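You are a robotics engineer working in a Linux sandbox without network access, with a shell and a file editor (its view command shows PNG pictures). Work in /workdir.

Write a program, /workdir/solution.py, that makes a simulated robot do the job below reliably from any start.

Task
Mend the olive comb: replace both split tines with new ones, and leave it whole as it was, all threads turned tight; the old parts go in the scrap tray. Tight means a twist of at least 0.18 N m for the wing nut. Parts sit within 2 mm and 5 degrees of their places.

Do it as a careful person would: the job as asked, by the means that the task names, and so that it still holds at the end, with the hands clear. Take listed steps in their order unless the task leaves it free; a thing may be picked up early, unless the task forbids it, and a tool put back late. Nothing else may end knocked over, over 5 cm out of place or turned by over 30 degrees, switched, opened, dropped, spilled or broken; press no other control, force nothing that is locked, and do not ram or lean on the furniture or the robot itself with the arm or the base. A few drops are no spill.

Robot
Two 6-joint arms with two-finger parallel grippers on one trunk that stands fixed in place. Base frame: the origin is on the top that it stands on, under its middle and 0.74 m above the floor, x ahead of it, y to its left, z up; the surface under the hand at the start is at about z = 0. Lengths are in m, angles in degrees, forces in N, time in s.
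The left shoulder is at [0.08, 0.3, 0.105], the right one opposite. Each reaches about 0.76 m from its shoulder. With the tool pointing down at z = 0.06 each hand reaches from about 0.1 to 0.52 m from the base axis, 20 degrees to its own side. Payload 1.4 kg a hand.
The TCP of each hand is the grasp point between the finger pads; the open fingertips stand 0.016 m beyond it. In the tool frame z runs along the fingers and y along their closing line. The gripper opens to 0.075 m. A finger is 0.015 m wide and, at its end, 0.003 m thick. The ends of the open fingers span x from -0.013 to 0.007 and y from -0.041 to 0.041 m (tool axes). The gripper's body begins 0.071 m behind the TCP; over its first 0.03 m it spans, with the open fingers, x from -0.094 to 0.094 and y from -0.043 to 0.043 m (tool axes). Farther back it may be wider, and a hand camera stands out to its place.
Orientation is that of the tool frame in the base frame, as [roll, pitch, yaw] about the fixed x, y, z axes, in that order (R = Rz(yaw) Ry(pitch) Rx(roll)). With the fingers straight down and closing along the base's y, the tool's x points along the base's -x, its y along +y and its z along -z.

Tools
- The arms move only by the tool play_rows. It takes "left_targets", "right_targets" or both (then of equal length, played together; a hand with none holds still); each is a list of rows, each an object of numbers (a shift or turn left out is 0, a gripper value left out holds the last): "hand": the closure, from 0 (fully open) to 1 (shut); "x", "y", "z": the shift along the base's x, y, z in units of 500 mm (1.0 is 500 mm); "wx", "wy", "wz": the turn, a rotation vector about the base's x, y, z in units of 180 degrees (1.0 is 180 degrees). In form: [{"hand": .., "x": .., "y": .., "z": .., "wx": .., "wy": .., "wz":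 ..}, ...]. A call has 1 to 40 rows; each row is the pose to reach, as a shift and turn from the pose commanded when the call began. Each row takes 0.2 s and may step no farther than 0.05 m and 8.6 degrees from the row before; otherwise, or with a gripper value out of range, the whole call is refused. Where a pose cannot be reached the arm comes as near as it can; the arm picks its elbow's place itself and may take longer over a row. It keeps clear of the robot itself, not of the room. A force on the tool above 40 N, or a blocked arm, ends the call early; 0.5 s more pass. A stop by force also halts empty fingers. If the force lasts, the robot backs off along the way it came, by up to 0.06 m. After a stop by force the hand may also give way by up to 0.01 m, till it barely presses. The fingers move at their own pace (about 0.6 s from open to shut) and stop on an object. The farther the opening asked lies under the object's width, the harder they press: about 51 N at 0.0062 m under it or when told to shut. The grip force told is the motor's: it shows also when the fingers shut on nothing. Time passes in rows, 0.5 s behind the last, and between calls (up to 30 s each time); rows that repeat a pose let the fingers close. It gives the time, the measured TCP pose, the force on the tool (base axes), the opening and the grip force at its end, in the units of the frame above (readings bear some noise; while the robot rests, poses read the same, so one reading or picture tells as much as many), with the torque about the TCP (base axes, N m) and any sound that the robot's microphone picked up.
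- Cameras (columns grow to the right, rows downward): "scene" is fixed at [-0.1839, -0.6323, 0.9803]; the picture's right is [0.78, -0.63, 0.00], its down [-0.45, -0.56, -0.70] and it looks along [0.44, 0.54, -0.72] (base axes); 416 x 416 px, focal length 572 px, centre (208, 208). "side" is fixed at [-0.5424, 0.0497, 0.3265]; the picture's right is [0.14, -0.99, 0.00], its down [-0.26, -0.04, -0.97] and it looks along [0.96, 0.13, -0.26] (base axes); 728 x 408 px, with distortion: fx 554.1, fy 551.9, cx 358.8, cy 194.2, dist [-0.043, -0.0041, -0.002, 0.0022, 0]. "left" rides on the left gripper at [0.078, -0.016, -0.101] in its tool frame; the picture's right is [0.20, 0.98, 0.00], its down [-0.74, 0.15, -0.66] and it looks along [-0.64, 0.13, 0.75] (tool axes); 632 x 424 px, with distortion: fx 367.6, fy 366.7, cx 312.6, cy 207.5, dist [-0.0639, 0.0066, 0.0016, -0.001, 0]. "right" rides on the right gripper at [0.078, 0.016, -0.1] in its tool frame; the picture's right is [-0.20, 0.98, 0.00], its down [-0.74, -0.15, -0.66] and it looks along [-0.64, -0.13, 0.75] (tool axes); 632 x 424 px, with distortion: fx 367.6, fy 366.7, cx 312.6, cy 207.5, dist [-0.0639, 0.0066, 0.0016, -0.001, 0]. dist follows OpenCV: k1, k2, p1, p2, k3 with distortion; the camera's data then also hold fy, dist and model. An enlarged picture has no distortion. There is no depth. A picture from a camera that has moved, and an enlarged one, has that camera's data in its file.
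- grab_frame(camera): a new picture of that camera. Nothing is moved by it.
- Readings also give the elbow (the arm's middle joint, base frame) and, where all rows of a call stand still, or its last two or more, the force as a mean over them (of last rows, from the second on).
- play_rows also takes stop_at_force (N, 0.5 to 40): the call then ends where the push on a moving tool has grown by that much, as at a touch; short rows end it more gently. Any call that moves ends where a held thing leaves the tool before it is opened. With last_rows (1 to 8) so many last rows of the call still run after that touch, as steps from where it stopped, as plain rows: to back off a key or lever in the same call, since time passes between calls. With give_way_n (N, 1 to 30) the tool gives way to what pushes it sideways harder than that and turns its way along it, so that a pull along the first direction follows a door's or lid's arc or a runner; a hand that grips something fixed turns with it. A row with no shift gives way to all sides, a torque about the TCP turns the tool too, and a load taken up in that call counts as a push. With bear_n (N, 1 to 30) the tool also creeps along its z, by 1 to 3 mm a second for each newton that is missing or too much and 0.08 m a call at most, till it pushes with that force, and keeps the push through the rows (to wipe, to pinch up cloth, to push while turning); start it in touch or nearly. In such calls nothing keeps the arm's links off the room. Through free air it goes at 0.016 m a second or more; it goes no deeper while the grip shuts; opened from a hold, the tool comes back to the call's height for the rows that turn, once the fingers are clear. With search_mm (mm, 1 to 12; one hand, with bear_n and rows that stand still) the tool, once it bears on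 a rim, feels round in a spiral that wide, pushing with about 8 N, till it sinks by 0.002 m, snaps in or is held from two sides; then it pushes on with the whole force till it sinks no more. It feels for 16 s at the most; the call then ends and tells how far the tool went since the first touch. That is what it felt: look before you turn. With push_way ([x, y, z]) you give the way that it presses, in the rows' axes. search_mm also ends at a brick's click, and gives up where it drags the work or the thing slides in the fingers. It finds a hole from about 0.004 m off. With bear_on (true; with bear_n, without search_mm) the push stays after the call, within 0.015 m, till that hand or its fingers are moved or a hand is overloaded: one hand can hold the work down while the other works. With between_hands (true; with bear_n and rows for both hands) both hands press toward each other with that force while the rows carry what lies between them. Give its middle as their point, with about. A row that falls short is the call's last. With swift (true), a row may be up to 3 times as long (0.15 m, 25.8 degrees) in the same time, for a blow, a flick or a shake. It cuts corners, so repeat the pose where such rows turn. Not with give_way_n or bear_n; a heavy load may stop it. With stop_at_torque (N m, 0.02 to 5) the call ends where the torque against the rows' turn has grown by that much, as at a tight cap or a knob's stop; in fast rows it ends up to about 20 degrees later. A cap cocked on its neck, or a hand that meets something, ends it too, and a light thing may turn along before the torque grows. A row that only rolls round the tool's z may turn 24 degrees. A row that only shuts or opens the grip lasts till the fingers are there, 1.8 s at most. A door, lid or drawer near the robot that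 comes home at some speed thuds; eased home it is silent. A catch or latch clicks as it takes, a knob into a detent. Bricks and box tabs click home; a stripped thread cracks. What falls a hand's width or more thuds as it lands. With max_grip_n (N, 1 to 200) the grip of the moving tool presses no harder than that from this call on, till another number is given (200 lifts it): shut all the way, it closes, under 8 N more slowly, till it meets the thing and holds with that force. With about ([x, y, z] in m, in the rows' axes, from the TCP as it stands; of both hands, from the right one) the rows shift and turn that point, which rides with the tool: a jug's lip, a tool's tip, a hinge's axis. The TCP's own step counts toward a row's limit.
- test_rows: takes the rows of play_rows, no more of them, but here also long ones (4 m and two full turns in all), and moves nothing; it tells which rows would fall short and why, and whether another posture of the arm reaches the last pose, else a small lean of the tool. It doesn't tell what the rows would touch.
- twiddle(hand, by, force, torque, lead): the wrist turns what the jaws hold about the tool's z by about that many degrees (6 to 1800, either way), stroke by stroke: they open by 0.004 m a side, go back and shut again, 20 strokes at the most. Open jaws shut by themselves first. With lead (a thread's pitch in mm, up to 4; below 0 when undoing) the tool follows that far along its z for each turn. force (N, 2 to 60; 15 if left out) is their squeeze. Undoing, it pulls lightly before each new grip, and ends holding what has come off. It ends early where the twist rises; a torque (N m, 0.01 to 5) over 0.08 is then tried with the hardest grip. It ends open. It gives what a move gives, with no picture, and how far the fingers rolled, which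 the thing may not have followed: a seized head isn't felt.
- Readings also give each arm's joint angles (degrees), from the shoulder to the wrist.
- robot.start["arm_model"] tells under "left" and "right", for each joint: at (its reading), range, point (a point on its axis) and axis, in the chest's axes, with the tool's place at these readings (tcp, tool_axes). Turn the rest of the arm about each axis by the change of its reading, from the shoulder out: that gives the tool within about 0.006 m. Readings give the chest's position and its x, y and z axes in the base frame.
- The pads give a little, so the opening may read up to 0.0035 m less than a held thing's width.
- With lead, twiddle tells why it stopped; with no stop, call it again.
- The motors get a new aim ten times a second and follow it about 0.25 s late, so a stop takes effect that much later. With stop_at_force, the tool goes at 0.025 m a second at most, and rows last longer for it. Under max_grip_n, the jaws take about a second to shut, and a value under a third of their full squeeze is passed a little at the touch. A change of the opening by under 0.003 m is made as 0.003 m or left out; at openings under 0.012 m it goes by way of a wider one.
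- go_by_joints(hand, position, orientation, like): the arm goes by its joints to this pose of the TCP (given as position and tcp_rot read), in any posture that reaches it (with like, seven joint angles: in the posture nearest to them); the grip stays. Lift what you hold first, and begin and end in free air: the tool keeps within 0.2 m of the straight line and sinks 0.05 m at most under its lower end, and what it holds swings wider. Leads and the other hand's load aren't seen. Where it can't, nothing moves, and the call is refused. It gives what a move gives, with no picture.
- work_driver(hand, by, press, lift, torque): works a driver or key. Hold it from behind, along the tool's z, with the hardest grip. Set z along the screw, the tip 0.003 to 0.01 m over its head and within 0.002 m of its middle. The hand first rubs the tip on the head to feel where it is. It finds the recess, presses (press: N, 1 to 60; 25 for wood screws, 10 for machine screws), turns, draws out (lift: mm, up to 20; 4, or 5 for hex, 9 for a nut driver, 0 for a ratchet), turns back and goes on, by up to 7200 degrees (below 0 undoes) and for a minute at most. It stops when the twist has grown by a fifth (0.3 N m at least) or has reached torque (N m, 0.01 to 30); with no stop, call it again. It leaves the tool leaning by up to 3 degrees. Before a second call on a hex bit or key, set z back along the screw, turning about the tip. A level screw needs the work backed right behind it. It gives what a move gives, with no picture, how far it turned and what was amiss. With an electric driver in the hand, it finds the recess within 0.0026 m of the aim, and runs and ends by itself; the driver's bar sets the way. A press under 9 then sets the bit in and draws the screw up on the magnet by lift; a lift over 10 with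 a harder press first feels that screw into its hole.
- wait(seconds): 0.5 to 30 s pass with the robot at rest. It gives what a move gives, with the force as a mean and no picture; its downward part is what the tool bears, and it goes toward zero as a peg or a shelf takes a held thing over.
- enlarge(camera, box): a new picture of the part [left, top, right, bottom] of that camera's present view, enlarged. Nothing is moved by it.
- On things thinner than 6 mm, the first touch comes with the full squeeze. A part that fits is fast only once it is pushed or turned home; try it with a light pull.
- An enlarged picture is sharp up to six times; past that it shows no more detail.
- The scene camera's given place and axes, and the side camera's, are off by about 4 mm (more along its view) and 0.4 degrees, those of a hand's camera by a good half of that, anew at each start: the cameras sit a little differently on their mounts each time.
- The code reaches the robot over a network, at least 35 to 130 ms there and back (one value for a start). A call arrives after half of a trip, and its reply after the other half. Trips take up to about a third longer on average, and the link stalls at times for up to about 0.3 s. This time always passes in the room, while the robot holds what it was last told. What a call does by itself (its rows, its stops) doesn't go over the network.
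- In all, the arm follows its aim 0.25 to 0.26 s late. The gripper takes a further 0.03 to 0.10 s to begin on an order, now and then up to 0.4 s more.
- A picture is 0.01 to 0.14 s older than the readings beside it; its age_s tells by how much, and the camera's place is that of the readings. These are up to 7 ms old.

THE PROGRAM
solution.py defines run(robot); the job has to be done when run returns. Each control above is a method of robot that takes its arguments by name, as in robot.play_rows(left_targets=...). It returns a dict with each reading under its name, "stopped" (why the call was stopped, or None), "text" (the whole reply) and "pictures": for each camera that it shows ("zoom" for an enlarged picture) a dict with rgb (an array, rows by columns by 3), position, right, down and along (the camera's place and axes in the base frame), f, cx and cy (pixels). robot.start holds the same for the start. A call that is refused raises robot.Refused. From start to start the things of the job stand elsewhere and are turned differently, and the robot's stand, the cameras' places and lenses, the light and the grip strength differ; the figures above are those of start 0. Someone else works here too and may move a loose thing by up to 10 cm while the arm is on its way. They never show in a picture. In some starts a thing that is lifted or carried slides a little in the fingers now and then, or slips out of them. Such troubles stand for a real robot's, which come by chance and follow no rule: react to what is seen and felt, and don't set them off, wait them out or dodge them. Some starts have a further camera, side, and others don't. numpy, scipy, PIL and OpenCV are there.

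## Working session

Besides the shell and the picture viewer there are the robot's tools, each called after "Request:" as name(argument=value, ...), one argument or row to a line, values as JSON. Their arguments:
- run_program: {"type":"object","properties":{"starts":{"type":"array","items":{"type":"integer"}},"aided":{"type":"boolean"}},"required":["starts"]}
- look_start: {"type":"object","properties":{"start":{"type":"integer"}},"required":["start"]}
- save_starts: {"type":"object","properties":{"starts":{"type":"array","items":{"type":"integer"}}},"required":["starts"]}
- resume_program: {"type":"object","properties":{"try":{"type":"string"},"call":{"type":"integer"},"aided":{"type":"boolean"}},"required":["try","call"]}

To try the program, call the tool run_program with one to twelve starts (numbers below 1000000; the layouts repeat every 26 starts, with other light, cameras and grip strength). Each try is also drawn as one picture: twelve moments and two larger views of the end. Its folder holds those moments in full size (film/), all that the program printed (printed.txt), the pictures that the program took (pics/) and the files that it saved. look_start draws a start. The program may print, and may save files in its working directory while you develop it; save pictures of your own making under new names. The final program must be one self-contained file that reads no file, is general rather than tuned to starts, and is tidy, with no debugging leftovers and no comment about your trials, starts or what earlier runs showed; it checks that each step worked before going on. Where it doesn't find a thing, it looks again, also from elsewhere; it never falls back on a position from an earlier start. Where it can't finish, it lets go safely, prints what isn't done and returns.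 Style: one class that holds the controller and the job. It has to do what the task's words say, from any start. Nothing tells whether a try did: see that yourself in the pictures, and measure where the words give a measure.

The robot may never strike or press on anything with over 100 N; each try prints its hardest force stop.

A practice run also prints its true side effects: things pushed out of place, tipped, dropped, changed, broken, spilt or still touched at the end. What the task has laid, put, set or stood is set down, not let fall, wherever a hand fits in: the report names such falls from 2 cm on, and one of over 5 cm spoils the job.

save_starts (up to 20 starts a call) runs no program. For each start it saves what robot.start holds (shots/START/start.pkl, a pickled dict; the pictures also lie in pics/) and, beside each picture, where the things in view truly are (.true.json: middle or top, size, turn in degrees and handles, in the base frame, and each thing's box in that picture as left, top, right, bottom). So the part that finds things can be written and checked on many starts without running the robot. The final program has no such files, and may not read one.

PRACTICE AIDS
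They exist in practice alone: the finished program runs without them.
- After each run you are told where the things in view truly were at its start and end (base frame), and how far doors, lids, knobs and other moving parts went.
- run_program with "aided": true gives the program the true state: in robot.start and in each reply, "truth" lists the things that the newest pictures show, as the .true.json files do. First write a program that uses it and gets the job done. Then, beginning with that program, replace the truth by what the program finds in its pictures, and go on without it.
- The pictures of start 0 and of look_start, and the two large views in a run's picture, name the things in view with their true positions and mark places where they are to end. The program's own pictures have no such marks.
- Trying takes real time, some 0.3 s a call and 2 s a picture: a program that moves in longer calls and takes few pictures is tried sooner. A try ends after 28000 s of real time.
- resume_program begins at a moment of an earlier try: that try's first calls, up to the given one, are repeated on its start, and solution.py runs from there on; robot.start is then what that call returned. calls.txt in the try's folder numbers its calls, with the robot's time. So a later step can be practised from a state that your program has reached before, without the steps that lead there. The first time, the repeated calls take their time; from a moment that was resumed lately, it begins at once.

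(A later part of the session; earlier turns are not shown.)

```bash
cd /workdir && sed -n 1,330p src/f_job.py
```

```text
    # ---- carrying

    def table_outline(self):
        """The part of the table that is sure to be there: what lies between the things on it."""
        marks = [self.corners(name)[:, :2] for name in ("comb", "block", "tray")]
        marks += [apply(self.pose("leaflet"), [(-210, -97, 0), (210, -97, 0)])[:, :2],
                  [(0, 0), (60, 300), (60, -300)]]
        return Delaunay(np.vstack(marks))

    def table_spots(self, name):
        """Poses and costs for laying a part on a free bit of table, near the comb."""
        table, comb = self.table_outline(), self.pose("comb")[:2, 3]
        x, y, yaw = self.rng.uniform([80, comb[1] - 400, -180], [520, comb[1] + 400, 180], (1500, 3)).T
        poses = planar(x, y, yaw) @ self.things[name].rest
        rim = self.shape(name).spheres
        rim = rim[::len(rim) // 40 + 1]
        points = apply(poses, rim[:, :3])
        inside = np.all([table.find_simplex(points[..., :2] + shift) >= 0
                         for shift in ((20, 0), (-20, 0), (0, 20), (0, -20))], (0, 2))
        gaps = self.gaps(points, rim[:, 3] + 30, [name]) + 30
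        good = inside & (gaps > 25)
        costs = norm(poses[:, :2, 3] - comb, axis=1) / 150 + (60 - gaps) / 8
        return poses[good], costs[good]

    def tray_spots(self):
        """Poses and costs for a tine that lies in the tray, or slants with its peg on the floor."""
        x, y, yaw, slant, roll = self.rng.uniform([-35, -50, 0, 0, 0], [35, 50, 360, 60, 360],
                                                  (150000, 5)).T
        poses = planar(x, y, yaw) @ spin("y", 90 - slant) @ move(z=-40) @ spin("z", roll)
        spheres = np.array([(0, 0, 3, 4), (0, 0, 16, 8.5), (0, 0, 90, 2.5)])
        points = apply(poses, spheres[:, :3])
        poses[:, 2, 3] += TRAY_FLOOR + 2 - (points[..., 2] - spheres[:, 3]).min(1)
        fallen = points[:, 0] + 85 * spin("z", yaw)[:, :3, 0]
        spare = ([54, 69] - np.abs(np.hstack([points, fallen[:, None]])[..., :2])).min((1, 2))
        good = (spare > 3) & (np.abs(poses[:, 2, 1]) < 0.55)
        costs = (slant / 20) ** 2 + 15 / (np.abs(spare) + 1) + 4 * np.abs(poses[:, 2, 1])
        poses, costs = flatten(self.pose("tray")) @ poses[good], costs[good]
        kept = np.zeros(len(poses), bool)
        for hand in SIDES:
            for grip in HANDLING["split"].grips:
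                kept[np.flatnonzero(joint_room(joints_for(hand, poses @ grip)) > 3)[:900]] = True
        return poses[kept], costs[kept]

    def comb_spots(self, name, x, z):
        """Poses and costs for a part in its place; a tine is best seen from beside the row."""
        turns = HANDLING[self.things[name].kind].turns
        costs = np.clip(5 - 8 * np.abs(turns[:, 1, 0]), 0, 5) * (self.things[name].kind == "tine")
        return flatten(self.pose("comb")) @ move(x, 0, z) @ turns, costs

    def lift_for(self, name, base, grip):
        """How far above its place on base a part is brought or taken away."""
        if base in (None, "tray"):
            return 45
        over_tine = TINE_LENGTH + 17 - (grip @ NIP)[2, 3]
        return {"bar": 84, "nut": NUT_LIFT}.get(self.things[name].kind, over_tine)

    def plan_carry(self, name, base, spots, hands=SIDES, grips=None, margin=0):
        """The hand and grip with which a part can be both taken and put on one of the spots."""
        thing = self.things[name]
        handling, best = HANDLING[thing.kind], Record(cost=np.inf)
        terms = handling.opening, np.mean(handling.widths), [name], 1.5, margin + 1
        starts = self.level(name) @ handling.turns
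        for hand in hands:
            for rank, grip in enumerate(grips or handling.grips):
                cost = rank * 0.3 + (0 if self.arms[hand].calibrated else 5)
                takes = starts @ grip
                askew = np.where(np.abs(takes[:, 2, 1]) < 0.15, 0, np.inf)
                lifts = [self.lift_for(name, parent, grip) for parent in (thing.parent, base)]
                index, more = self.choose(hand, takes, askew, lifts[0], *terms)
                if cost + more < best.cost:
                    cost += more
                    if spots:
                        cost += self.choose(hand, spots[0] @ grip, spots[1], lifts[1], *terms)[1]
                    if cost < best.cost:
                        best = Record(cost=cost, hand=hand, turn=handling.turns[index], grip=grip)
                        best.rank = rank  # DEV
        return best if np.isfinite(best.cost) else None

    def approach(self, hand, base, place, lift, opening=None):
        """Bring the tool, or the part that it holds, over its place on base, by sight."""
        in_view = bool(base)
        for turn in range(5):
            target = self.tool_for(hand, self.pose(base) @ place)
            above = move(z=lift) @ target
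            if joint_room(joints_for(hand, np.array([target, above]))).min() < -0.5:
                break
            if turn and is_near(self.pose(hand), above, 6, 4):
                return target
            self.travel(hand, above, opening)
            if self.children(hand):
                self.see_held(hand)
            if in_view and not self.see(hand, self.root(base)):
                in_view = False
                self.inspect(hand, self.root(base))
        raise RuntimeError(f"the {hand} hand cannot get into place")

    def grips(self, hand, name):
        """Shut the fingers; tells whether they stop at the width of this part."""
        self.grip(hand, 0)
        least, most = HANDLING[self.things[name].kind].widths
        self.note("closed on", name, self.opening(hand))  # DEV
        return least < self.opening(hand) < most

    def close_on(self, hand, name):
        if not self.grips(hand, name):
            raise RuntimeError(f"the fingers do not hold the {name}")

    def pick(self, name, base, spots, hands=SIDES, grips=None):
        """Take a part so that it can go on one of spots(); gives the hand that holds it."""
        thing = self.things[name]
        if thing.parent in SIDES:
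            return thing.parent

        def planner(margin):
            return self.plan_carry(name, base, spots(), hands, grips, margin)

        plan = planner(0)
        if not plan and base and (thing.parent is None or base == "tray"):
            plan = self.relay(name, planner)
        plan = plan or self.arrange(planner)
        if not plan:
            raise RuntimeError(f"no way to carry the {name}")
        hand, lift = plan.hand, self.lift_for(name, thing.parent, plan.grip)
        self.note("pick", name, hand, "cost %.1f rank %d" % (plan.cost, plan.rank))  # DEV
        self.take_up(hand)
        target = self.approach(hand, name, plan.turn @ plan.grip, lift, HANDLING[thing.kind].opening)
        self.slide(hand, target)
        self.settle(hand, target, 1)
        self.close_on(hand, name)
        self.attach(name, hand, self.pose(name) @ plan.turn)
        self.slide(hand, move(z=lift) @ target, 14)
        self.close_on(hand, name)
        return hand

    def relay(self, name, planner):
        """Lay a part on the table where planner(margin) has a plan for it, and give that plan."""
        thing, (poses, costs) = self.things[name], self.table_spots(name)
        before = thing.parent, thing.place
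        for pose in poses[np.argsort(costs)[:60]]:
            thing.parent, thing.place = None, pose
            onward, (thing.parent, thing.place) = planner(3), before
            turns = HANDLING[thing.kind].turns
            spots = pose @ turns, np.where(np.abs((pose @ turns)[:, 2, 1]) < 0.15, 0, np.inf)
            if onward and self.plan_carry(name, None, spots):
                self.note("relay", name)  # DEV
                self.lay_down(self.pick(name, None, lambda: spots), None, spots)
                return planner(0)
        return None

    def bring(self, hand, base, spots):
        """Bring the part held over the best of the spots; gives that spot's place on base."""
        name, = self.children(hand)
        thing, grip = self.things[name], inv(self.things[name].place)
        lift = self.lift_for(name, base, grip)
        index, _ = self.choose(hand, spots[0] @ grip, spots[1], lift, HANDLING[thing.kind].opening,
                               self.opening(hand), need=0.3, margin=-1)
        if index is None:
            raise RuntimeError(f"no way to put the {name} in place")
        self.note("put", name, "lean %.0f" % lean_of(spots[0][index]), "cost %.1f" % spots[1][index])  # DEV
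        place = thing.seats[base] = inv(self.level(base) if base else EYE) @ spots[0][index]
        self.approach(hand, base, place, lift)
        self.close_on(hand, name)
        return place

    def tool_for(self, hand, pose):
        """The tool's pose with the part that it holds, or else itself, at pose."""
        for name in self.children(hand):
            return pose @ inv(self.things[name].place)
        return pose

    def release(self, hand, base, place):
        name, = self.children(hand)
        lift = self.lift_for(name, base, inv(self.things[name].place))
        way = joints_for(hand, line(self.pose(hand), move(z=lift) @ self.pose(hand)))
        self.play(hand, self.joints(hand)[None])
        self.grip(hand, HANDLING[self.things[name].kind].opening)
        self.things[name].parent, self.things[name].place = base, place
        self.play(hand, way)

    def lay_down(self, hand, base, spots):
        place = self.bring(hand, base, spots)
        self.slide(hand, move(z=-2.5) @ self.tool_for(hand, self.pose(base) @ place), 12)
        self.release(hand, base, place)

    def hover(self, hand, place, tolerance):
        """Bring the part held to rest at a place over the comb, true to the picture.

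        It comes from above each time, so that the joints' play is taken up for the way on down.
        Gives the trim of the joints' commands that makes up for their friction there.
        """
        name, = self.children(hand)
        ends = np.outer([-60, 60], [name == "bar", 0, 0])
        trim = np.zeros(6)
        for turn in range(10):
            target = self.tool_for(hand, self.pose("comb") @ place)
            poses = move(z=np.array([8, 5, 2.5, 0.8, 0])) @ target
            way = joints_for(hand, np.vstack([line(self.pose(hand), poses[0], 12), poses]))
            self.play(hand, way, trim=trim)
            if self.pose(hand)[2, 3] > target[2, 3] + 8:
                raise RuntimeError(f"the {name} is held up on its way down")
            trim = (trim + 0.6 * (way[-1] - self.joints(hand))).clip(-0.7, 0.7)
            if turn % 3 == 0:
                self.see_held(hand)
            self.see(hand, "comb") or self.lose("comb")
            miss = apply(inv(self.pose("comb")) @ self.pose(name), ends) - apply(place, ends)
            self.note("hover", miss.round(1).ravel()[:6 if name == "bar" else 3])  # DEV
            if norm(miss * [1, 1, 0.15], axis=1).max() < tolerance * (1 + turn / 10):
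                break
        return trim + 0.4 * (way[-1] - self.joints(hand))

    def sinks(self, hand, height, trim):
        """Go straight down to a height; gives how far above it the hand stays."""
        goal = move(z=height - self.pose(hand)[2, 3]) @ self.pose(hand)
        self.slide(hand, goal, 4, trim)
        self.note("sinks", difference(self.pose(hand), goal).round(1), self.state[hand + "_ft_force"])  # DEV
        return self.pose(hand)[2, 3] - height

    def plug_in(self, hand, place):
        """Lower the peg of the tine held into its hole; tells whether it went home."""
        name, = self.children(hand)
        bias = np.zeros(3)
        for attempt in range(6):
            aside = bias + np.r_[self.rng.normal(0, 0.3 * max(attempt - 1, 0), 2), PEG + 4.5]
            trim = self.hover(hand, move(*aside) @ place, 0.5)
            home = self.tool_for(hand, self.pose("comb") @ move(*bias) @ place)[2, 3]
            if self.sinks(hand, home + 6.5, trim) < 3 and self.sinks(hand, home - 3, trim) < 6:
                return True
            # A peg that stands on the rim shows how far off its range from the camera was judged.
            self.see_held(hand)
            self.see(hand, "comb")
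            foot, eye = ((inv(self.pose("comb")) @ pose)[:3, 3]
                         for pose in (self.pose(name), self.pose(hand) @ self.arms[hand].mount))
            above = foot[2] - place[2, 3] - PEG
            if abs(above) < 3.5:
                bias = (foot - eye) * above / (foot - eye)[2]
            self.note("bias", (foot - place[:3, 3]).round(1), bias.round(1))  # DEV
        return False

    def slip_on(self, hand, place):
        """Lower the bar over the tines, wiggling it while it stands on the studs; as plug_in."""
        trim = self.hover(hand, move(z=52) @ place, 1.2)
        seat = self.pose("comb") @ place
        home, studs = self.tool_for(hand, seat)[2, 3], STUD_TOP - BAR_SEAT
        beats = np.arange(25) * np.pi / 12
        for _ in range(8):
            if self.sinks(hand, home + studs - 9, trim) < 4.5 and self.sinks(hand, home + 5, trim) < 6:
                self.sinks(hand, home - 3, trim)
                self.see_held(hand)
                ends = apply(inv(seat) @ self.pose("bar"), np.outer(STUD_PLACES, [1, 0, 0]))
                self.note("ends", ends[:, 2])  # DEV
                if ends[:, 2].max() < studs - 6:
                    return True
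            waves = np.sin(np.outer([2, 3, 4], beats) + self.rng.uniform(0, 7, (3, 1)))
            shakes = planar(*waves * np.abs(np.sin(beats / 2)) ** 0.5 * [[3], [3], [2.2]])
            way = self.tool_for(hand, move(z=studs - 2) @ seat @ shakes)
            self.play(hand, joints_for(hand, way), press=3)
            self.note("wiggled", self.pose(hand)[2, 3] - home)  # DEV
        return False

    # ---- turning nuts

    def stroke_merits(self, hand, name, x, tilt):
        """For each middle direction of a half turn, the least room that the hand has in it."""
        heights = np.array([[NUT_SEAT], [STUD_TOP], [NUT_SEAT + NUT_LIFT]])
        stud = flatten(self.pose("comb")) @ move(x)
        poses = move(*stud[:2, 3], heights) @ spin("z", DIRECTIONS) @ grip_pose(NUT_NIP, tilt)
        joints, skip = joints_for(hand, poses), [name, "bar", "comb"]
        pressing = joints[0] - self.arms[hand].offsets + HOLD_DOWN * strain(hand, joints[0])
        turning = np.min([joint_room(joints).min(0) - 1.5, joint_room(pressing) + 4,
                          own_gaps(hand, pressing) + 8], 0).clip(max=8)
        ends, some = turning.copy(), turning > 0
        if some.sum() > len(DIRECTIONS) / 2:
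            ends[some], lifted, shut = (
                self.clearance(hand, joints[level, some], opening, skip, False) - 1.5
                for level, opening in ((0, NUT_OPENING), (2, NUT_OPENING), (0, 16)))
            turning[some] = np.min([turning[some], lifted, shut], 0)
        return np.min([np.roll(turning, k) for k in range(-16, 17)]
                      + [np.roll(ends, k) for k in (-16, -14, 14, 16)], 0)

    def plan_strokes(self, name, x, least=0):
        """The hand, the tilt and the middle direction for half turns of a nut on the stud at x."""
        best = None
        for hand in SIDES:
            for tilt in (0, 6, 12, 18, 24, 32):
                merits = self.stroke_merits(hand, name, x, tilt)
                index = (merits + 0.1 * (np.roll(merits, 1) + np.roll(merits, -1))).argmax()
                worth = merits[index] - tilt / 12 + 2 * self.arms[hand].calibrated
                if merits[index] > least and (not best or worth > best.worth):
                    best = Record(hand=hand, tilt=tilt, middle=DIRECTIONS[index], worth=worth,
                                  least=merits[index], grip=grip_pose(NUT_NIP, tilt))
        return best

    def prepare_strokes(self, name, x):
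        plan = self.arrange(lambda margin: self.plan_strokes(name, x, margin))
        if not plan:
            raise RuntimeError(f"no room to turn the {name}")
        self.note("strokes", name, plan.hand, plan.tilt, plan.middle, "least %.1f" % plan.least)  # DEV
        self.take_up(plan.hand)
        return plan

    def stroke_start(self, name, plan, way):
        """The tool's pose on a nut for a stroke this way (1 undoes), and the angle it can turn."""
        pose = self.pose(name)
        ahead = wrap(way * (yaw_of(pose) - plan.middle) + 18, 180) - 18
        ahead = max(ahead, -96)
        start = pose @ spin("z", plan.middle + way * ahead - yaw_of(pose))
        return start @ plan.grip, way * (96 - ahead)

    def grip_nut(self, name, plan, way):
        """Look at a nut on its stud and grip it; gives the tool's pose and the stroke's angle."""
        hand = plan.hand
        for _ in range(5):
            target, _ = self.stroke_start(name, plan, way)
            lifts = move(z=np.array([NUT_LIFT, 45, 65]))
            if not is_near(self.pose(hand), lifts[0] @ target, 45, 25):
                reached = joint_room(joints_for(hand, lifts @ target)) > 2
                self.travel(hand, lifts[max(reached.sum() - 1, 0)] @ target, NUT_OPENING)
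            elif not is_near(self.pose(hand), lifts[0] @ target, 7, 14):
                self.travel(hand, lifts[0] @ target, NUT_OPENING)
            if not self.nut_on_stud(self.see(hand, "comb") or self.lose("comb"), name):
                self.lose(name)
            target, angle = self.stroke_start(name, plan, way)
            if is_near(self.pose(hand), lifts[0] @ target, 7, 14):
                break
        else:
            raise RuntimeError(f"cannot get over the {name}")
        way_down = np.vstack([line(self.pose(hand), move(z=20) @ target, 20, 16)[-2:],
                              line(move(z=20) @ target, target, 20)])
        self.play(hand, joints_for(hand, way_down), NUT_OPENING)
```

```bash
cd /workdir && sed -n 331,660p src/f_job.py
```

```text
        self.settle(hand, target, 1.6)
        self.close_on(hand, name)
        return target, angle

    def screw(self, name, angles):
        """The motions that take a nut along its thread by these angles."""
        axis = self.pose(name)
        return axis @ move(z=angles * PITCH / 360) @ spin("z", angles) @ inv(axis)

    def turn(self, hand, name, start, angle, back=None):
        """Turn a gripped nut, pressing lightly so that the comb stays; gives the tool's end pose.

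        With an angle for back, the hand then lets go, rises and turns by that for the next stroke.
        """
        motions = self.screw(name, eased(abs(angle) / 15) * angle)
        way = np.vstack([motions, motions[-1:]]) @ start
        press, openings, end = [4] * len(motions) + [0], [0] * len(way), way[-1]
        if back is not None:
            away = self.way_back(name, end, back)
            way, press = np.vstack([way, away]), press + [0] * len(away)
            openings += [NUT_OPENING] * len(away)
        self.play(hand, joints_for(hand, way), openings, press)
        self.attach(name, "comb", motions[-1] @ self.pose(name))
        return end

    def way_back(self, name, end, angle):
        """Poses that open the hand on a nut, rise over its wings and turn there by the angle."""
        top = move(z=NUT_LIFT) @ end
        back = self.screw(name, angle * eased(abs(angle) / 23)) @ top
        return np.vstack([[end, end], line(end, top, NUT_LIFT), back])

    def comes_off(self, hand, name, pose):
        """Pull lightly at a gripped nut. If it comes away it stays in the hand, else it is lowered."""
        place = self.things[name].place
        self.attach(name, hand, self.pose(name))
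        free = False
        try:
            self.slide(hand, move(z=11) @ pose, 6)
            comb = self.match(self.look_at(hand, "comb"), "comb", self.level("comb"),
                              spread((4, 4, 5), (1.5, 1.5, 3)), True)
            free = comb.good and (inv(comb.pose) @ self.pose(name))[2, 3] > STUD_TOP + 3
            self.note("pull", name, "%.1f -> %.1f" % (place[2, 3], (inv(comb.pose) @ self.pose(name))[2, 3]))  # DEV
        finally:
            self.things[name].seats["comb"] = place
            if not free:
                self.things[name].parent, self.things[name].place = "comb", place
        if not free:
            self.slide(hand, pose, 6)
        return free

    def tighten(self, hand, name, start, angle):
        """Turn a gripped nut in short steps, pressing the comb down; tells whether it got tight."""
        self.play(hand, joints_for(hand, np.array([start] * 3)), press=HOLD_DOWN * eased(2))
        turned, strained, tight = 0, [], False
        while turned > angle and not tight:
            twist = self.state[hand + "_ft_torque"][2]
            step = max(-16 if twist < 0.15 else -6, angle - turned)
            way = self.screw(name, turned + np.array([0.5, 1]) * step) @ start
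            self.play(hand, joints_for(hand, way), press=HOLD_DOWN)
            turned, twist = turned + step, self.state[hand + "_ft_torque"][2]
            strained = strained + [twist] if twist > 0.2 else []
            self.twists = getattr(self, "twists", []) + ["%.0f:%.2f" % (-turned, twist)]  # DEV
            tight = twist > 0.36 or len(strained) > 7
        self.note("tighten", name, "z %.1f" % self.things[name].place[2, 3], *self.twists); self.twists = []  # DEV
        motion = self.screw(name, turned)
        end = self.screw(name, turned + (4 if strained else 0)) @ start
        self.play(hand, joints_for(hand, np.array([end] * 3)), press=np.linspace(HOLD_DOWN, 0, 3))
        self.attach(name, "comb", motion @ self.pose(name))
        self.play(hand, joints_for(hand, self.way_back(name, end, 0 if tight else 180)), NUT_OPENING)
        if tight and np.mean(strained[-3:]) < 0.26:
            raise RuntimeError(f"the comb turns with the {name}")
        return tight

    def still_fits(self, name, plan):
        merits = self.stroke_merits(plan.hand, name, self.things[name].place[0, 3], plan.tilt)
        return merits[DIRECTIONS == plan.middle][0] > -1

    def undo(self, name):
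        """Turn a nut off its stud; it ends in the hand."""
        plan = None
        for _ in range(20):
            if not plan or not self.still_fits(name, plan):
                plan = self.prepare_strokes(name, self.things[name].place[0, 3])
            start, angle = self.grip_nut(name, plan, 1)
            height = self.things[name].place[2, 3] + angle * PITCH / 360
            if height < THREAD_END - 0.9:
                self.turn(plan.hand, name, start, angle, -180)
                continue
            end = self.turn(plan.hand, name, start, angle)
            if self.comes_off(plan.hand, name, end):
                return self.slide(plan.hand, move(z=NUT_LIFT - 7) @ end)
            self.play(plan.hand, joints_for(plan.hand, self.way_back(name, end, -180)), NUT_OPENING)
        raise RuntimeError(f"the {name} does not come off")

    def start_thread(self, name, x):
        """Set a nut on its stud and turn it until the thread holds it."""
        plan = self.prepare_strokes(name, x)
        hand = self.pick(name, "comb", lambda: None, [plan.hand], [plan.grip])
        for _ in range(4):
            place = move(x, 0, THREAD_END) @ spin("z", plan.middle + 90 - yaw_of(self.pose("comb")))
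            self.approach(hand, "comb", place, NUT_LIFT - 8)
            trim = self.hover(hand, move(z=5) @ place, 1.0)
            start = self.tool_for(hand, self.pose("comb") @ place)
            if self.sinks(hand, start[2, 3] - 3, trim) > 6:
                raise RuntimeError(f"the {name} does not go onto its stud")
            self.things[name].parent, self.things[name].place = "comb", place
            end = self.turn(hand, name, start, -184)
            if not self.comes_off(hand, name, end):
                return self.play(hand, joints_for(hand, self.way_back(name, end, 180)), NUT_OPENING)
            self.slide(hand, move(z=NUT_LIFT - 7) @ end)
        raise RuntimeError(f"the {name} does not take its thread")

    def do_up(self, name, tight):
        """Turn a nut down until it is tight, or else until it is just short of the bar."""
        plan = None
        for _ in range(20):
            if not plan or not self.still_fits(name, plan):
                plan = self.prepare_strokes(name, self.things[name].place[0, 3])
            start, angle = self.grip_nut(name, plan, -1)
            free = (NUT_SEAT + 0.3 - self.things[name].place[2, 3]) * 360 / PITCH
            if free < angle - 60 * tight:
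                self.turn(plan.hand, name, start, angle, 180)
            elif not tight:
                return self.turn(plan.hand, name, start, min(free, -1), 0)
            elif self.tighten(plan.hand, name, start, angle):
                return None
        raise RuntimeError(f"the {name} does not get tight")

    # ---- sliding the comb

    def slides_freely(self, goal):
        way, filling = line(self.level("comb"), goal, 25, 12), self.shape("comb").spheres[::7]
        return self.gaps(apply(way, filling[:, :3]), filling[:, 3], self.family("comb")).min() > 8

    def plan_slide(self, goal):
        """The hand and the grip on the comb's head with which it can be slid to goal, if any."""
        way = line(self.level("comb"), goal, 25, 12)
        x, yaw, tilt = grid([-110, 110], [0, 180], [0, 15, 30])
        grips, best = move(x) @ spin("z", yaw) @ grip_pose(16, tilt), Record(cost=np.inf)
        for hand in SIDES:
            joints = joints_for(hand, np.vstack([way, move(z=[55]) @ goal])[:, None] @ grips)
            costs = np.where(joint_room(joints).min(0) > 2, 0 if self.arms[hand].calibrated else 5, np.inf)
            for index in np.flatnonzero(np.isfinite(costs)):
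                if self.clearance(hand, joints[:, index], 62, self.family("comb")).min() < 4:
                    costs[index] = np.inf
            index, cost = self.choose(hand, self.level("comb") @ grips, costs, 55, 62)
            if cost < best.cost:
                best = Record(cost=cost, hand=hand, grip=grips[index])
        return best if np.isfinite(best.cost) else None

    def slide_comb(self, goal):
        plan = self.slides_freely(goal) and self.plan_slide(goal)
        if not plan:
            raise RuntimeError("no way to slide the comb")
        hand = plan.hand
        self.take_up(hand)
        self.slide(hand, self.approach(hand, "comb", plan.grip, 55, 62))
        self.grip(hand, 0)
        if not 44 < self.opening(hand) < 51:
            raise RuntimeError("the fingers did not close rightly on the comb")
        way = line(self.level("comb"), goal, 8, 3) @ inv(self.level("comb")) @ self.pose("comb")
        self.play(hand, joints_for(hand, move(z=1) @ way @ plan.grip))
        self.things["comb"].place = way[-1]
        self.grip(hand, 62)
        self.slide(hand, move(z=55) @ self.pose(hand))
        self.see(hand, "comb")

    def arrange(self, planner):
        """What planner(margin) gives, after sliding the comb as little as it takes to get a plan."""
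        comb, here, plan = self.things["comb"], self.level("comb"), planner(0)
        if plan or any(self.children(hand) for hand in SIDES):
            return plan
        shifts = self.rng.normal(0, [1, 1, 0.4], (300, 3))
        shifts *= (np.geomspace(15, 180, 300) / norm(shifts * [1, 1, 2.5], axis=1))[:, None]
        before, table = comb.place, self.table_outline()
        for x, y, yaw in shifts:
            goal = move(x, y) @ here @ spin("z", yaw)
            ends = apply(goal, [(-80, 0, 0), (80, 0, 0)])[:, :2]
            if (table.find_simplex(ends) >= 0).all() and self.slides_freely(goal):
                comb.place = goal
                plan, comb.place = planner(1.5), before
                if plan and self.plan_slide(goal):
                    self.note("slide comb by", np.round([x, y, yaw]))  # DEV
                    self.slide_comb(goal)
                    return planner(0)
        return None

    def comb_is_handy(self, least):
        """Whether the nuts can be turned with this much room and the bar can be lifted."""
        if not all(self.plan_strokes(name, x, least) for name, x in zip(NUTS, STUD_PLACES)):
            return False
        handling = HANDLING["bar"]
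        takes = (self.level("bar") @ handling.turns[:, None] @ handling.grips).reshape(-1, 4, 4)
        return any(self.choose(hand, takes, np.zeros(len(takes)), 90, handling.opening,
                               skip=["bar", *NUTS])[1] < 8 for hand in SIDES)

    # ---- the job

    def survey(self):
        self.find("leaflet", "comb", "block", "tray")
        self.home = self.level("comb")
        plans = [self.plan_strokes(name, x) for name, x in zip(NUTS, STUD_PLACES)]
        hands = [plan.hand for plan in plans if plan] + ["left" if self.home[1, 3] > 0 else "right"]
        self.take_up(hands[0])
        self.inspect(hands[0], "leaflet")
        self.leaflet_doubt = 8
        worst = sorted(self.orange, key=lambda name: np.mean(self.orange[name]))
        self.note("orange", [(name, len(v), round(float(np.mean(v)), 2)) for name, v in self.orange.items()])  # DEV
        self.split = {name: self.things[name].place[0, 3] for name in worst[:2]}
        for name in self.split:
            self.things[name].kind = "split"

    def set_comb_to_hand(self):
        self.arrange(lambda margin: self.comb_is_handy(0.5 + margin))

    def lay_aside(self, name):
        if self.things[name].kind == "nut" and self.things[name].parent == "comb":
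            self.undo(name)
        hand = self.pick(name, None, lambda: self.table_spots(name))
        self.lay_down(hand, None, self.table_spots(name))

    def scrap(self, name):
        thing, spots = self.things[name], self.tray_spots()
        if thing.parent is None:
            x, y, _ = apply(inv(self.level("tray")) @ self.pose(name), [0, 0, TINE_LENGTH / 2])
            if abs(x) < 60 and abs(y) < 75:
                return self.attach(name, "tray", self.pose(name))
        self.lay_down(self.pick(name, "tray", lambda: spots), "tray", spots)

    def fit(self, name, x, z, lower):
        """Take a part to its place in the comb, and put it in with lower(hand, place)."""
        if self.things[name].parent != "comb":
            hand = self.pick(name, "comb", lambda: self.comb_spots(name, x, z))
            place = self.bring(hand, "comb", self.comb_spots(name, x, z))
            if not lower(hand, place):
                raise RuntimeError(f"the {name} does not go into its place")
            self.release(hand, "comb", place)
            if not self.sits(hand, name):
                self.lose(name)

    def fit_nut(self, name, x, tight):
        nut = self.things[name]
        if nut.parent == "comb" and nut.place[2, 3] > THREAD_END - 0.3:
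            self.undo(name)
        if nut.parent != "comb":
            self.start_thread(name, x)
        self.do_up(name, tight)

    def return_comb(self):
        if not is_near(self.home @ move(58), self.level("comb") @ move(58), 35, 20):
            self.slide_comb(self.home)

    def steps(self):
        """The job as its steps in order: what each is called, and the call that does it."""
        yield "find the parts", self.survey
        yield "set the comb within reach", self.set_comb_to_hand
        for name in (*NUTS, "bar"):
            yield f"take off the {name}", self.lay_aside, name
        for name in self.split:
            yield f"scrap split {name}", self.scrap, name
        for name, x in zip(SPARES, self.split.values()):
            yield f"fit the {name}", self.fit, name, x, TINE_SEAT, self.plug_in
        yield "fit the bar", self.fit, "bar", 0, BAR_SEAT, self.slip_on
        # The bar rests on the tines' collars and would tip under one tight nut.
        yield f"run down the {NUTS[0]}", self.fit_nut, NUTS[0], STUD_PLACES[0], False
        for name, x in zip(NUTS[::-1], STUD_PLACES[::-1]):
            yield f"tighten the {name}", self.fit_nut, name, x, True
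        yield "put the comb back in its place", self.return_comb

    def recover(self, again):
        """Get the hands free after a mishap, and find what has gone astray."""
        working = [hand for hand in SIDES if not self.arms[hand].parked]
        for hand in working:
            for name in self.children(hand):
                if not self.grips(hand, name) and not self.see_held(hand):
                    self.lost[name] = self.pose(name)
                    self.things[name].parent, self.things[name].place = None, None
            if not self.children(hand):
                self.grip(hand, min(self.opening(hand) + 10, WIDEST))
            self.rise(hand)
            for name in self.children(hand) if again else ():
                self.lay_down(hand, None, self.table_spots(name))
        for name in list(self.lost):
            if self.things[name].kind in HANDLING:
                self.seek((working or list(SIDES))[0], name)
            else:
                self.find(name)
            del self.lost[name]

    def finish(self, hand):
        self.lost.clear()
        for name in self.children(hand):
            self.lay_down(hand, None, self.table_spots(name))
        self.park(hand)

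    def insist(self, step, *arguments):
        """Do a step, setting things right and trying again when it goes wrong."""
        for attempt in range(9):
            try:
                if attempt:
                    self.recover(again=attempt % 3 == 0)
                step(*arguments)
                return True
            except (RuntimeError, self.robot.Refused) as trouble:
                print(f"Trouble: {trouble}")
                self.trouble()  # DEV
        return False

    def mend(self):
        for title, *call in self.steps():
            if self.checkpoint(title):  # DEV
                continue  # DEV
            if not self.insist(*call):
                print(f"Not done: {title}, and all that follows.")
                break
        else:
            print("The comb is mended.")
        for hand in SIDES:
            self.insist(self.finish, hand)


def run(robot):
    CombMender(robot).mend()
```

```bash
cd /workdir && cat src/e_sight.py; cat build.py; cat x2.py
```

```text
    # ---- seeing

    def look(self, camera, middle=None, radius=0):
        """A view from a camera, enlarged on the ball of this radius round middle if one is given."""
        lens = self.lenses[camera]
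        size = np.array(lens["rgb"].shape[1::-1])
        centre = half = size / 2
        if middle is not None:
            pose = self.pose(camera) @ self.arms[camera].mount if camera in SIDES else camera_pose(lens)
            seen = apply(inv(pose), middle)
            scale = lens["f"] / max(seen[2], 30)
            half = half * np.clip(radius * scale / half[1], 1 / 6, 1)
            centre = np.clip(seen[:2] * scale + [lens["cx"], lens["cy"]], half, size - half)
        box = np.rint(np.r_[centre - half, centre + half]).astype(int).tolist()
        picture = self.robot.enlarge(camera=camera, box=box)["pictures"]["zoom"]
        view = make_view(picture, camera_pose(picture), self.whites.get(camera))
        view.camera, view.cover, self.whites[camera] = camera, [], view.white
        if camera in SIDES:
            arm = self.arms[camera]
            view.pose = self.pose(camera) @ arm.mount
            view.cover = [(hand_cover(self.opening(camera)), inv(arm.mount))]
        hide(view, np.vstack([POLE] + [self.arm_spheres(hand) for hand in SIDES if hand != camera]))
        self.keep(view)  # DEV
        return view

    def look_at(self, camera, name, pose=None):
        points = np.vstack([self.corners(part) for part in self.family(name)])
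        if pose is not None:
            points = apply(pose @ inv(self.pose(name)), points)
        middle = (points.min(0) + points.max(0)) / 2
        return self.look(camera, middle, 1.1 * norm(points - middle, axis=1).max() + 12)

    def match(self, view, name, prior, cov, coarse=False):
        """Fit a thing with all that it carries to a view; the pose found is in the base frame."""
        to_camera, family, origin = inv(view.pose), self.family(name), inv(self.pose(name))
        model = [(self.shape(part).solids, origin @ self.pose(part)) for part in family]
        around = self.known() + self.children(view.camera)
        others = [(self.shape(other).solids, to_camera @ self.pose(other)) for other in around
                  if other not in family and other != "tray"]
        sight, prior = (view, model, others + view.cover), to_camera @ prior
        start = search(sight, prior, cov, self.rng) if coarse else None
        found = fit([sight], prior, cov, start, (20, 10, 5, 3))
        self.note("match", view.camera, name, "q %.2f n %d" % (found.quality, found.count), to_vector(inv(prior) @ found.pose).round(1), coarse)  # DEV
        found.seen, found.pose = found.pose, view.pose @ found.pose
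        found.good = found.quality > 0.48 and found.count >= 25
        return found

    def match_standing(self, view, name, prior, shift, turn, coarse=False):
        """Fit a thing that rests on the table, within about shift and turn of the prior."""
        cov = spread((shift, shift, 0.5), (0.3, 0.3, turn), inv(self.things[name].rest))
        if view.camera in SIDES:
            errors = (1.5, 0.6) if self.arms[view.camera].calibrated else (6, 2.5)
            cov = cov + spread(*errors, inv(prior) @ self.pose(view.camera))
        return self.match(view, name, prior, cov, coarse)

    def spot(self, view, name):
        """Search a whole view for a thing that rests on the table."""
        thing, matches = self.things[name], []
        before, thing.place = thing.place, thing.rest
        points = np.vstack([moved(self.pose(part), self.shape(part).probes)
                            for part in self.family(name)])
        thing.place = None

        def allowed(places):
            x, y, yaw = places.T
            good = (x > -80) & (np.hypot(x, y) < 1000)
            if name == "leaflet":
                return good & (y * np.cos(yaw * RAD) > (x + 100) * np.sin(yaw * RAD))
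            return good & (self.gaps(np.c_[x, y, 0 * x + 10][:, None], np.zeros(1)) > 0)

        least = points[:, 4].clip(0).sum() * {"leaflet": 0.35, "tray": 0.5}.get(name, 0.2)
        for merit, place in locate(view, points, allowed, self.rng, 3):
            self.note("spot", view.camera, name, "%.2f" % (merit / points[:, 4].clip(0).sum()), place.round())  # DEV
            if merit > least:
                least = max(least, 0.75 * merit)
                thing.place = planar(*place) @ thing.rest
                close = view if view.camera in SIDES else self.look_at(view.camera, name)
                matches.append(self.match_standing(close, name, thing.place, 6, 4))
        thing.place = before
        enough = 0 if thing.kind in ("nut", "tine", "split") else 80
        return [found for found in matches if found.good and found.count > enough]

    def find(self, *names):
        """Find things anywhere on the table, swinging the arms aside and about as need be."""
        missing = list(names)
        for swing in (None, 50, 15, -25, 80, -55):
            for hand in SIDES if swing is not None else ():
                self.park(hand, swing)
            for camera in sorted(self.lenses, key=lambda camera: camera in SIDES):
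                view = self.look(camera)
                for name in list(missing):
                    matches = self.spot(view, name)
                    if matches:
                        self.things[name].place = best_of(matches).pose
                        self.things[name].place = self.level(name)
                        missing.remove(name)
                if not missing:
                    return
        raise RuntimeError(f"cannot find the {' or the '.join(missing)}")

    def see(self, hand, name):
        """Correct a resting thing's place by the hand's camera; gives the view if it is in it."""
        prior = self.level(name)
        view = self.look_at(hand, name)
        found = self.match_standing(view, name, prior, 4, 3)
        if found.count < 50:
            return None
        if found.quality < 0.64:
            found = best_of([found, self.match_standing(view, name, prior, 15, 12, True)])
        if found.quality < 0.58:
            found = best_of([found] + self.spot(self.look(hand), name))
        if not found.good:
            self.lose(name)
        self.things[name].place = found.pose
        return view

    def lose(self, name):
        self.lost[name] = self.pose(name)
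        raise RuntimeError(f"the {name} is not where it was")

    def see_held(self, hand):
        """Measure how the part in the hand sits in the fingers; tells whether it could be made out."""
        name, = self.children(hand)
        view, pose = self.look_at(hand, name), self.pose(name)
        nip, is_nut = inv(self.things[name].place) @ NIP, self.things[name].kind == "nut"
        cov = spread((1.5, 0.5, 1.5), (1.5, 2, 6 if is_nut else 1), nip)
        found = self.match(view, name, pose, cov)
        if found.quality < 0.62:
            turns = (-24, -12, 12, 24) if is_nut else ()
            slipped = cov + spread((5, 0, 5), (0, 10, 0), nip)
            found = best_of([found, self.match(view, name, pose, slipped, True)]
                            + [self.match(view, name, pose @ spin("z", turn), cov) for turn in turns])
        if found.good:
            self.attach(name, hand, found.pose)
        return found.good

    def nut_on_stud(self, view, name):
        """Measure the direction of a nut's wings and its height; tells whether it is there."""
        pose, cov = self.pose(name), spread((0.3, 0.3, 1), (0.3, 0.3, 10))
        found = self.match(view, name, pose, cov)
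        if found.quality < 0.6:
            found = best_of([self.match(view, name, pose @ spin("z", yaw), cov)
                             for yaw in range(0, 180, 20)])
        if found.good:
            old, new = self.things[name].place, inv(self.pose("comb")) @ found.pose
            height = np.clip(0.7 * old[2, 3] + 0.3 * new[2, 3], NUT_SEAT - 1, STUD_TOP)
            self.things[name].place = move(old[0, 3], 0, height) @ spin("z", yaw_of(new))
            self.note("height %.2f seen %.2f" % (old[2, 3], new[2, 3]))  # DEV
        return found.good

    def sits(self, hand, name):
        """Whether a part is seen in its place on the comb or the block."""
        self.see(hand, self.root(name))
        pose = self.pose(name)
        found = self.match(self.look_at(hand, name), name, pose, spread((0.5, 0.5, 3), (1.5, 1.5, 0.5)))
        return found.good and is_near(pose, found.pose, 2.5, 5)

    def seek(self, hand, name):
        """Find a part that has gone astray: where it was to sit, near where it was last, or anywhere."""
        thing, (x, y) = self.things[name], self.lost[name][:2, 3]
        for parent, place in thing.seats.items():
            if parent not in (None, "tray") and norm((self.pose(parent) @ place)[:2, 3] - (x, y)) < 40:
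                thing.parent, thing.place = parent, place
                view = self.inspect(hand, parent)
                if thing.kind == "nut" and self.nut_on_stud(view, name) or self.sits(hand, name):
                    return
        thing.parent, thing.place, postures = None, None, []
        for size in (50, 90, 90, 140):
            area = np.c_[border(size, size)[::3] + (x, y), np.zeros(10)]
            self.travel(hand, self.viewpoint(hand, area, WIDEST, postures), WIDEST)
            postures.append(self.joints(hand))
            matches = self.spot(self.look(hand), name)
            if matches:
                thing.place = best_of(matches).pose
                break
        else:
            self.find(name)
        self.inspect(hand, name)

    def weigh_tines(self, view):
        """Add to each tine in the comb how orange its visible points look."""
        parts = [(self.shape(part).solids, inv(view.pose) @ self.pose(part))
                 for part in self.family("comb")] + view.cover
        orange = colour_maps(view, 1.5)[ORANGE]
        for name in self.children("comb"):
            if self.things[name].kind == "tine":
                seen = apply(inv(view.pose) @ self.pose(name), beads((0, 0, 35), (0, 0, 80), 0, 12)[:, :3])
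                pixels = project(view, seen)
                reach, _, _ = cast(parts, rays_of(view, pixels))
                shown = ((np.abs(reach - norm(seen, axis=1)) < 12) & (pixels > 0).all(1)
                         & (pixels < view.size - 1).all(1))
                self.orange.setdefault(name, []).extend(sample_at(orange, pixels[None])[0][shown])

    def viewpoint(self, hand, points, opening, avoid=()):
        """A free tool pose from which the hand's camera sees points, unlike the postures to avoid."""
        mount, lens = self.arms[hand].mount, self.lenses[hand]
        best = max(220, 0.7 * norm(np.ptp(points, axis=0)))
        heading, slope, away, roll, above, aside = self.rng.uniform(
            [0, 20, best - 30, -45, 0, -22], [360, 75, best + 320, 45, 22, 22], (25000, 6)).T
        poses = (move(*points.mean(0)) @ spin("z", heading) @ spin("x", -90 - slope) @ move(z=-away)
                 @ spin("z", roll) @ spin("x", -above) @ spin("y", aside) @ inv(mount))
        joints = joints_for(hand, poses)
        good = (joint_room(joints) > 2) & (poses[:, 2, 3] > 120)
        poses, joints = poses[good], joints[good]
        seen = apply(inv(poses @ mount), points).reshape(-1, 3)
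        cover = [(hand_cover(opening), inv(mount))]
        cover += [(self.shape(name).solids, inv(mount) @ self.things[name].place)
                  for name in self.children(hand)]
        covered = cast(cover, seen / norm(seen, axis=1)[:, None])[1] > 0
        outside = (np.abs(seen[:, :2]) * lens["f"] > seen[:, 2:] * [290, 185]).any(1)
        costs = (25 * (covered | outside).reshape(-1, len(points)).mean(1)
                 + joint_distance(joints, self.joints(hand)) / 100 + np.abs(away[good] - best) / 35)
        if len(avoid):
            unlike = norm((joints[:, None] - avoid) * [1, 1, 1, 1, 1.5, 0.6], axis=2).min(1)
            costs = costs - np.minimum(unlike, 70) / 8
        index, _ = self.choose(hand, poses, costs, 0, WIDEST, need=22)
        if index is None:
            raise RuntimeError(f"the {hand} camera cannot be brought to look")
        return poses[index]

    def landmarks(self, name):
        """A few points spread over a thing and what it carries."""
        points = np.vstack([self.corners(part) for part in self.family(name)])
        chosen = [points[0]]
        while len(chosen) < 12:
            chosen.append(points[norm(points[:, None] - chosen, axis=2).min(1).argmax()])
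        return np.array(chosen)

    def inspect(self, hand, name):
        """Go and look at a resting thing."""
        self.travel(hand, self.viewpoint(hand, self.landmarks(name), self.opening(hand)))
        return self.see(hand, name) or self.lose(name)

    def calibrate(self, hand):
        """Find how the camera sits on the hand, and the joints' offsets, from views of the comb."""
        arm, fingers, views = self.arms[hand], [], []
        given = inv(arm.given_mount), spread((2.3, 2.3, 4.5), 0.25, arm.given_mount)
        for opening in (75, 45, 20, 60, 30) * 3:
            postures = [view.joints for view in views]
            self.travel(hand, self.viewpoint(hand, self.landmarks("comb"), opening, postures), opening)
            if len(fingers) < 4:
                close = self.look(hand, apply(self.pose(hand), [-5, 0, 5]), 42)
                fingers.append((close, [(finger_solids(self.opening(hand)), EYE)], ()))
                seat = fit(fingers, *given, reaches=(40, 25, 15, 8, 5, 3))
                self.note("fingers q %.2f" % seat.quality, to_vector(seat.pose @ arm.given_mount).round(2))  # DEV
                arm.mount = inv(seat.pose)
            view = self.look(hand)
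            found = self.match_standing(view, "comb", self.level("comb"), 6, 3, True)
            if not views or found.quality < 0.62:
                found = best_of([found] + self.spot(view, "comb"))
            if not found.good:
                self.find("comb")
                continue
            found = self.match(view, "comb", found.pose, spread(10, 5))
            found.joints, self.things["comb"].place = self.joints(hand) - arm.offsets, found.pose
            self.weigh_tines(view)
            views.append(found)
            while not self.solve_offsets(hand, views, seat) and len(views) > 1:
                del views[0]
            if len(views) == 5:
                arm.calibrated = True
                return
        raise RuntimeError(f"cannot calibrate the {hand} arm")

    def solve_offsets(self, hand, views, seat):
        """Fit the offsets and the camera's seat to the views; tells whether they agree."""
        arm, anchor = self.arms[hand], flatten(self.pose("comb"))
        joints, seen = (np.array([getattr(view, key) for view in views]) for key in ("joints", "seen"))
        play = [spread(0.7, 0.25, inv(view.seen) @ seat.pose) for view in views]
        weights = inv(np.linalg.cholesky([view.cov + cov for view, cov in zip(views, play)]))

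        def unpack(x):
            return x[:6], inv(seat.pose @ from_vector(x[6:12])), anchor @ planar(*x[12:])

        def misses(x):
            offsets, mount, comb = unpack(x)
            errors = to_vector(inv(tool_pose(hand, joints + offsets) @ mount @ seen) @ comb)
            return np.r_[(weights @ errors[..., None]).ravel(), x[:6] / [0.5, 1.5, 1.5, 2, 2, 2],
                         np.linalg.solve(np.linalg.cholesky(seat.cov), x[6:12]), x[12:] / 100]

        solved = least_squares(misses, np.zeros(15), loss="soft_l1", f_scale=2)
        self.note("offsets", len(views), solved.x[:6].round(2), "cost %.1f" % solved.cost, np.abs(solved.fun).max().round(1))  # DEV
        arm.offsets, arm.mount, self.things["comb"].place = unpack(solved.x)
        return np.abs(solved.fun).max() < 7
"""build.py [final] [stop=TITLE] [troubles=N] [resume=RUN:CALL] [extra=file]"""
import sys,re,base64,zlib,glob
o=dict((a.split('=',1)+[1])[:2] for a in sys.argv[1:])
parts=[open(f).read().strip('\n') for f in sorted(glob.glob('/workdir/src/?_*.py'))]
src=''
for p in parts: src+=('' if not src else '\n\n' if p.startswith(' ') else '\n\n\n')+p
src+='\n'
if 'final' in o:
    src=''.join(l for l in src.splitlines(True) if '# DEV' not in l)
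else:
    saved=''
    if 'resume' in o:
        r,c=o['resume'].split(':'); d,=glob.glob(f'/workdir/runs/{r}*'); saved=base64.b64encode(zlib.compress(open(f'{d}/k/cp{int(c):04d}.pkl','rb').read())).decode(); print('resume',d.split('/')[-1],c)
    src+=f"\nSAVED={saved!r}\nSTOP={o.get('stop','')!r}\nTROUBLES={o.get('troubles',0)}\n"+open('/workdir/devtail.py').read()
    if 'extra' in o: src+=open(o['extra']).read()
compile(src,'solution.py','exec'); open('/workdir/solution.py','w').write(src); print(len(src.splitlines()),'lines')

def steps_(s):
    yield from CombMender.steps(s)
    for name in NUTS: yield "recheck " + name, recheck, s, name
def recheck(s, name):
    plan = s.prepare_strokes(name, s.things[name].place[0, 3])
    start, angle = s.grip_nut(name, plan, -1); a = yaw_of(s.things[name].place)
    t = s.tighten(plan.hand, name, start, angle)
    s.nut_on_stud(s.see(plan.hand, "comb"), name); s.nut_on_stud(s.see(plan.hand, "comb"), name)
    s.note("RECHECK", name, t, "moved %.1f" % wrap(yaw_of(s.things[name].place) - a, 180))
Dev.steps = steps_
```

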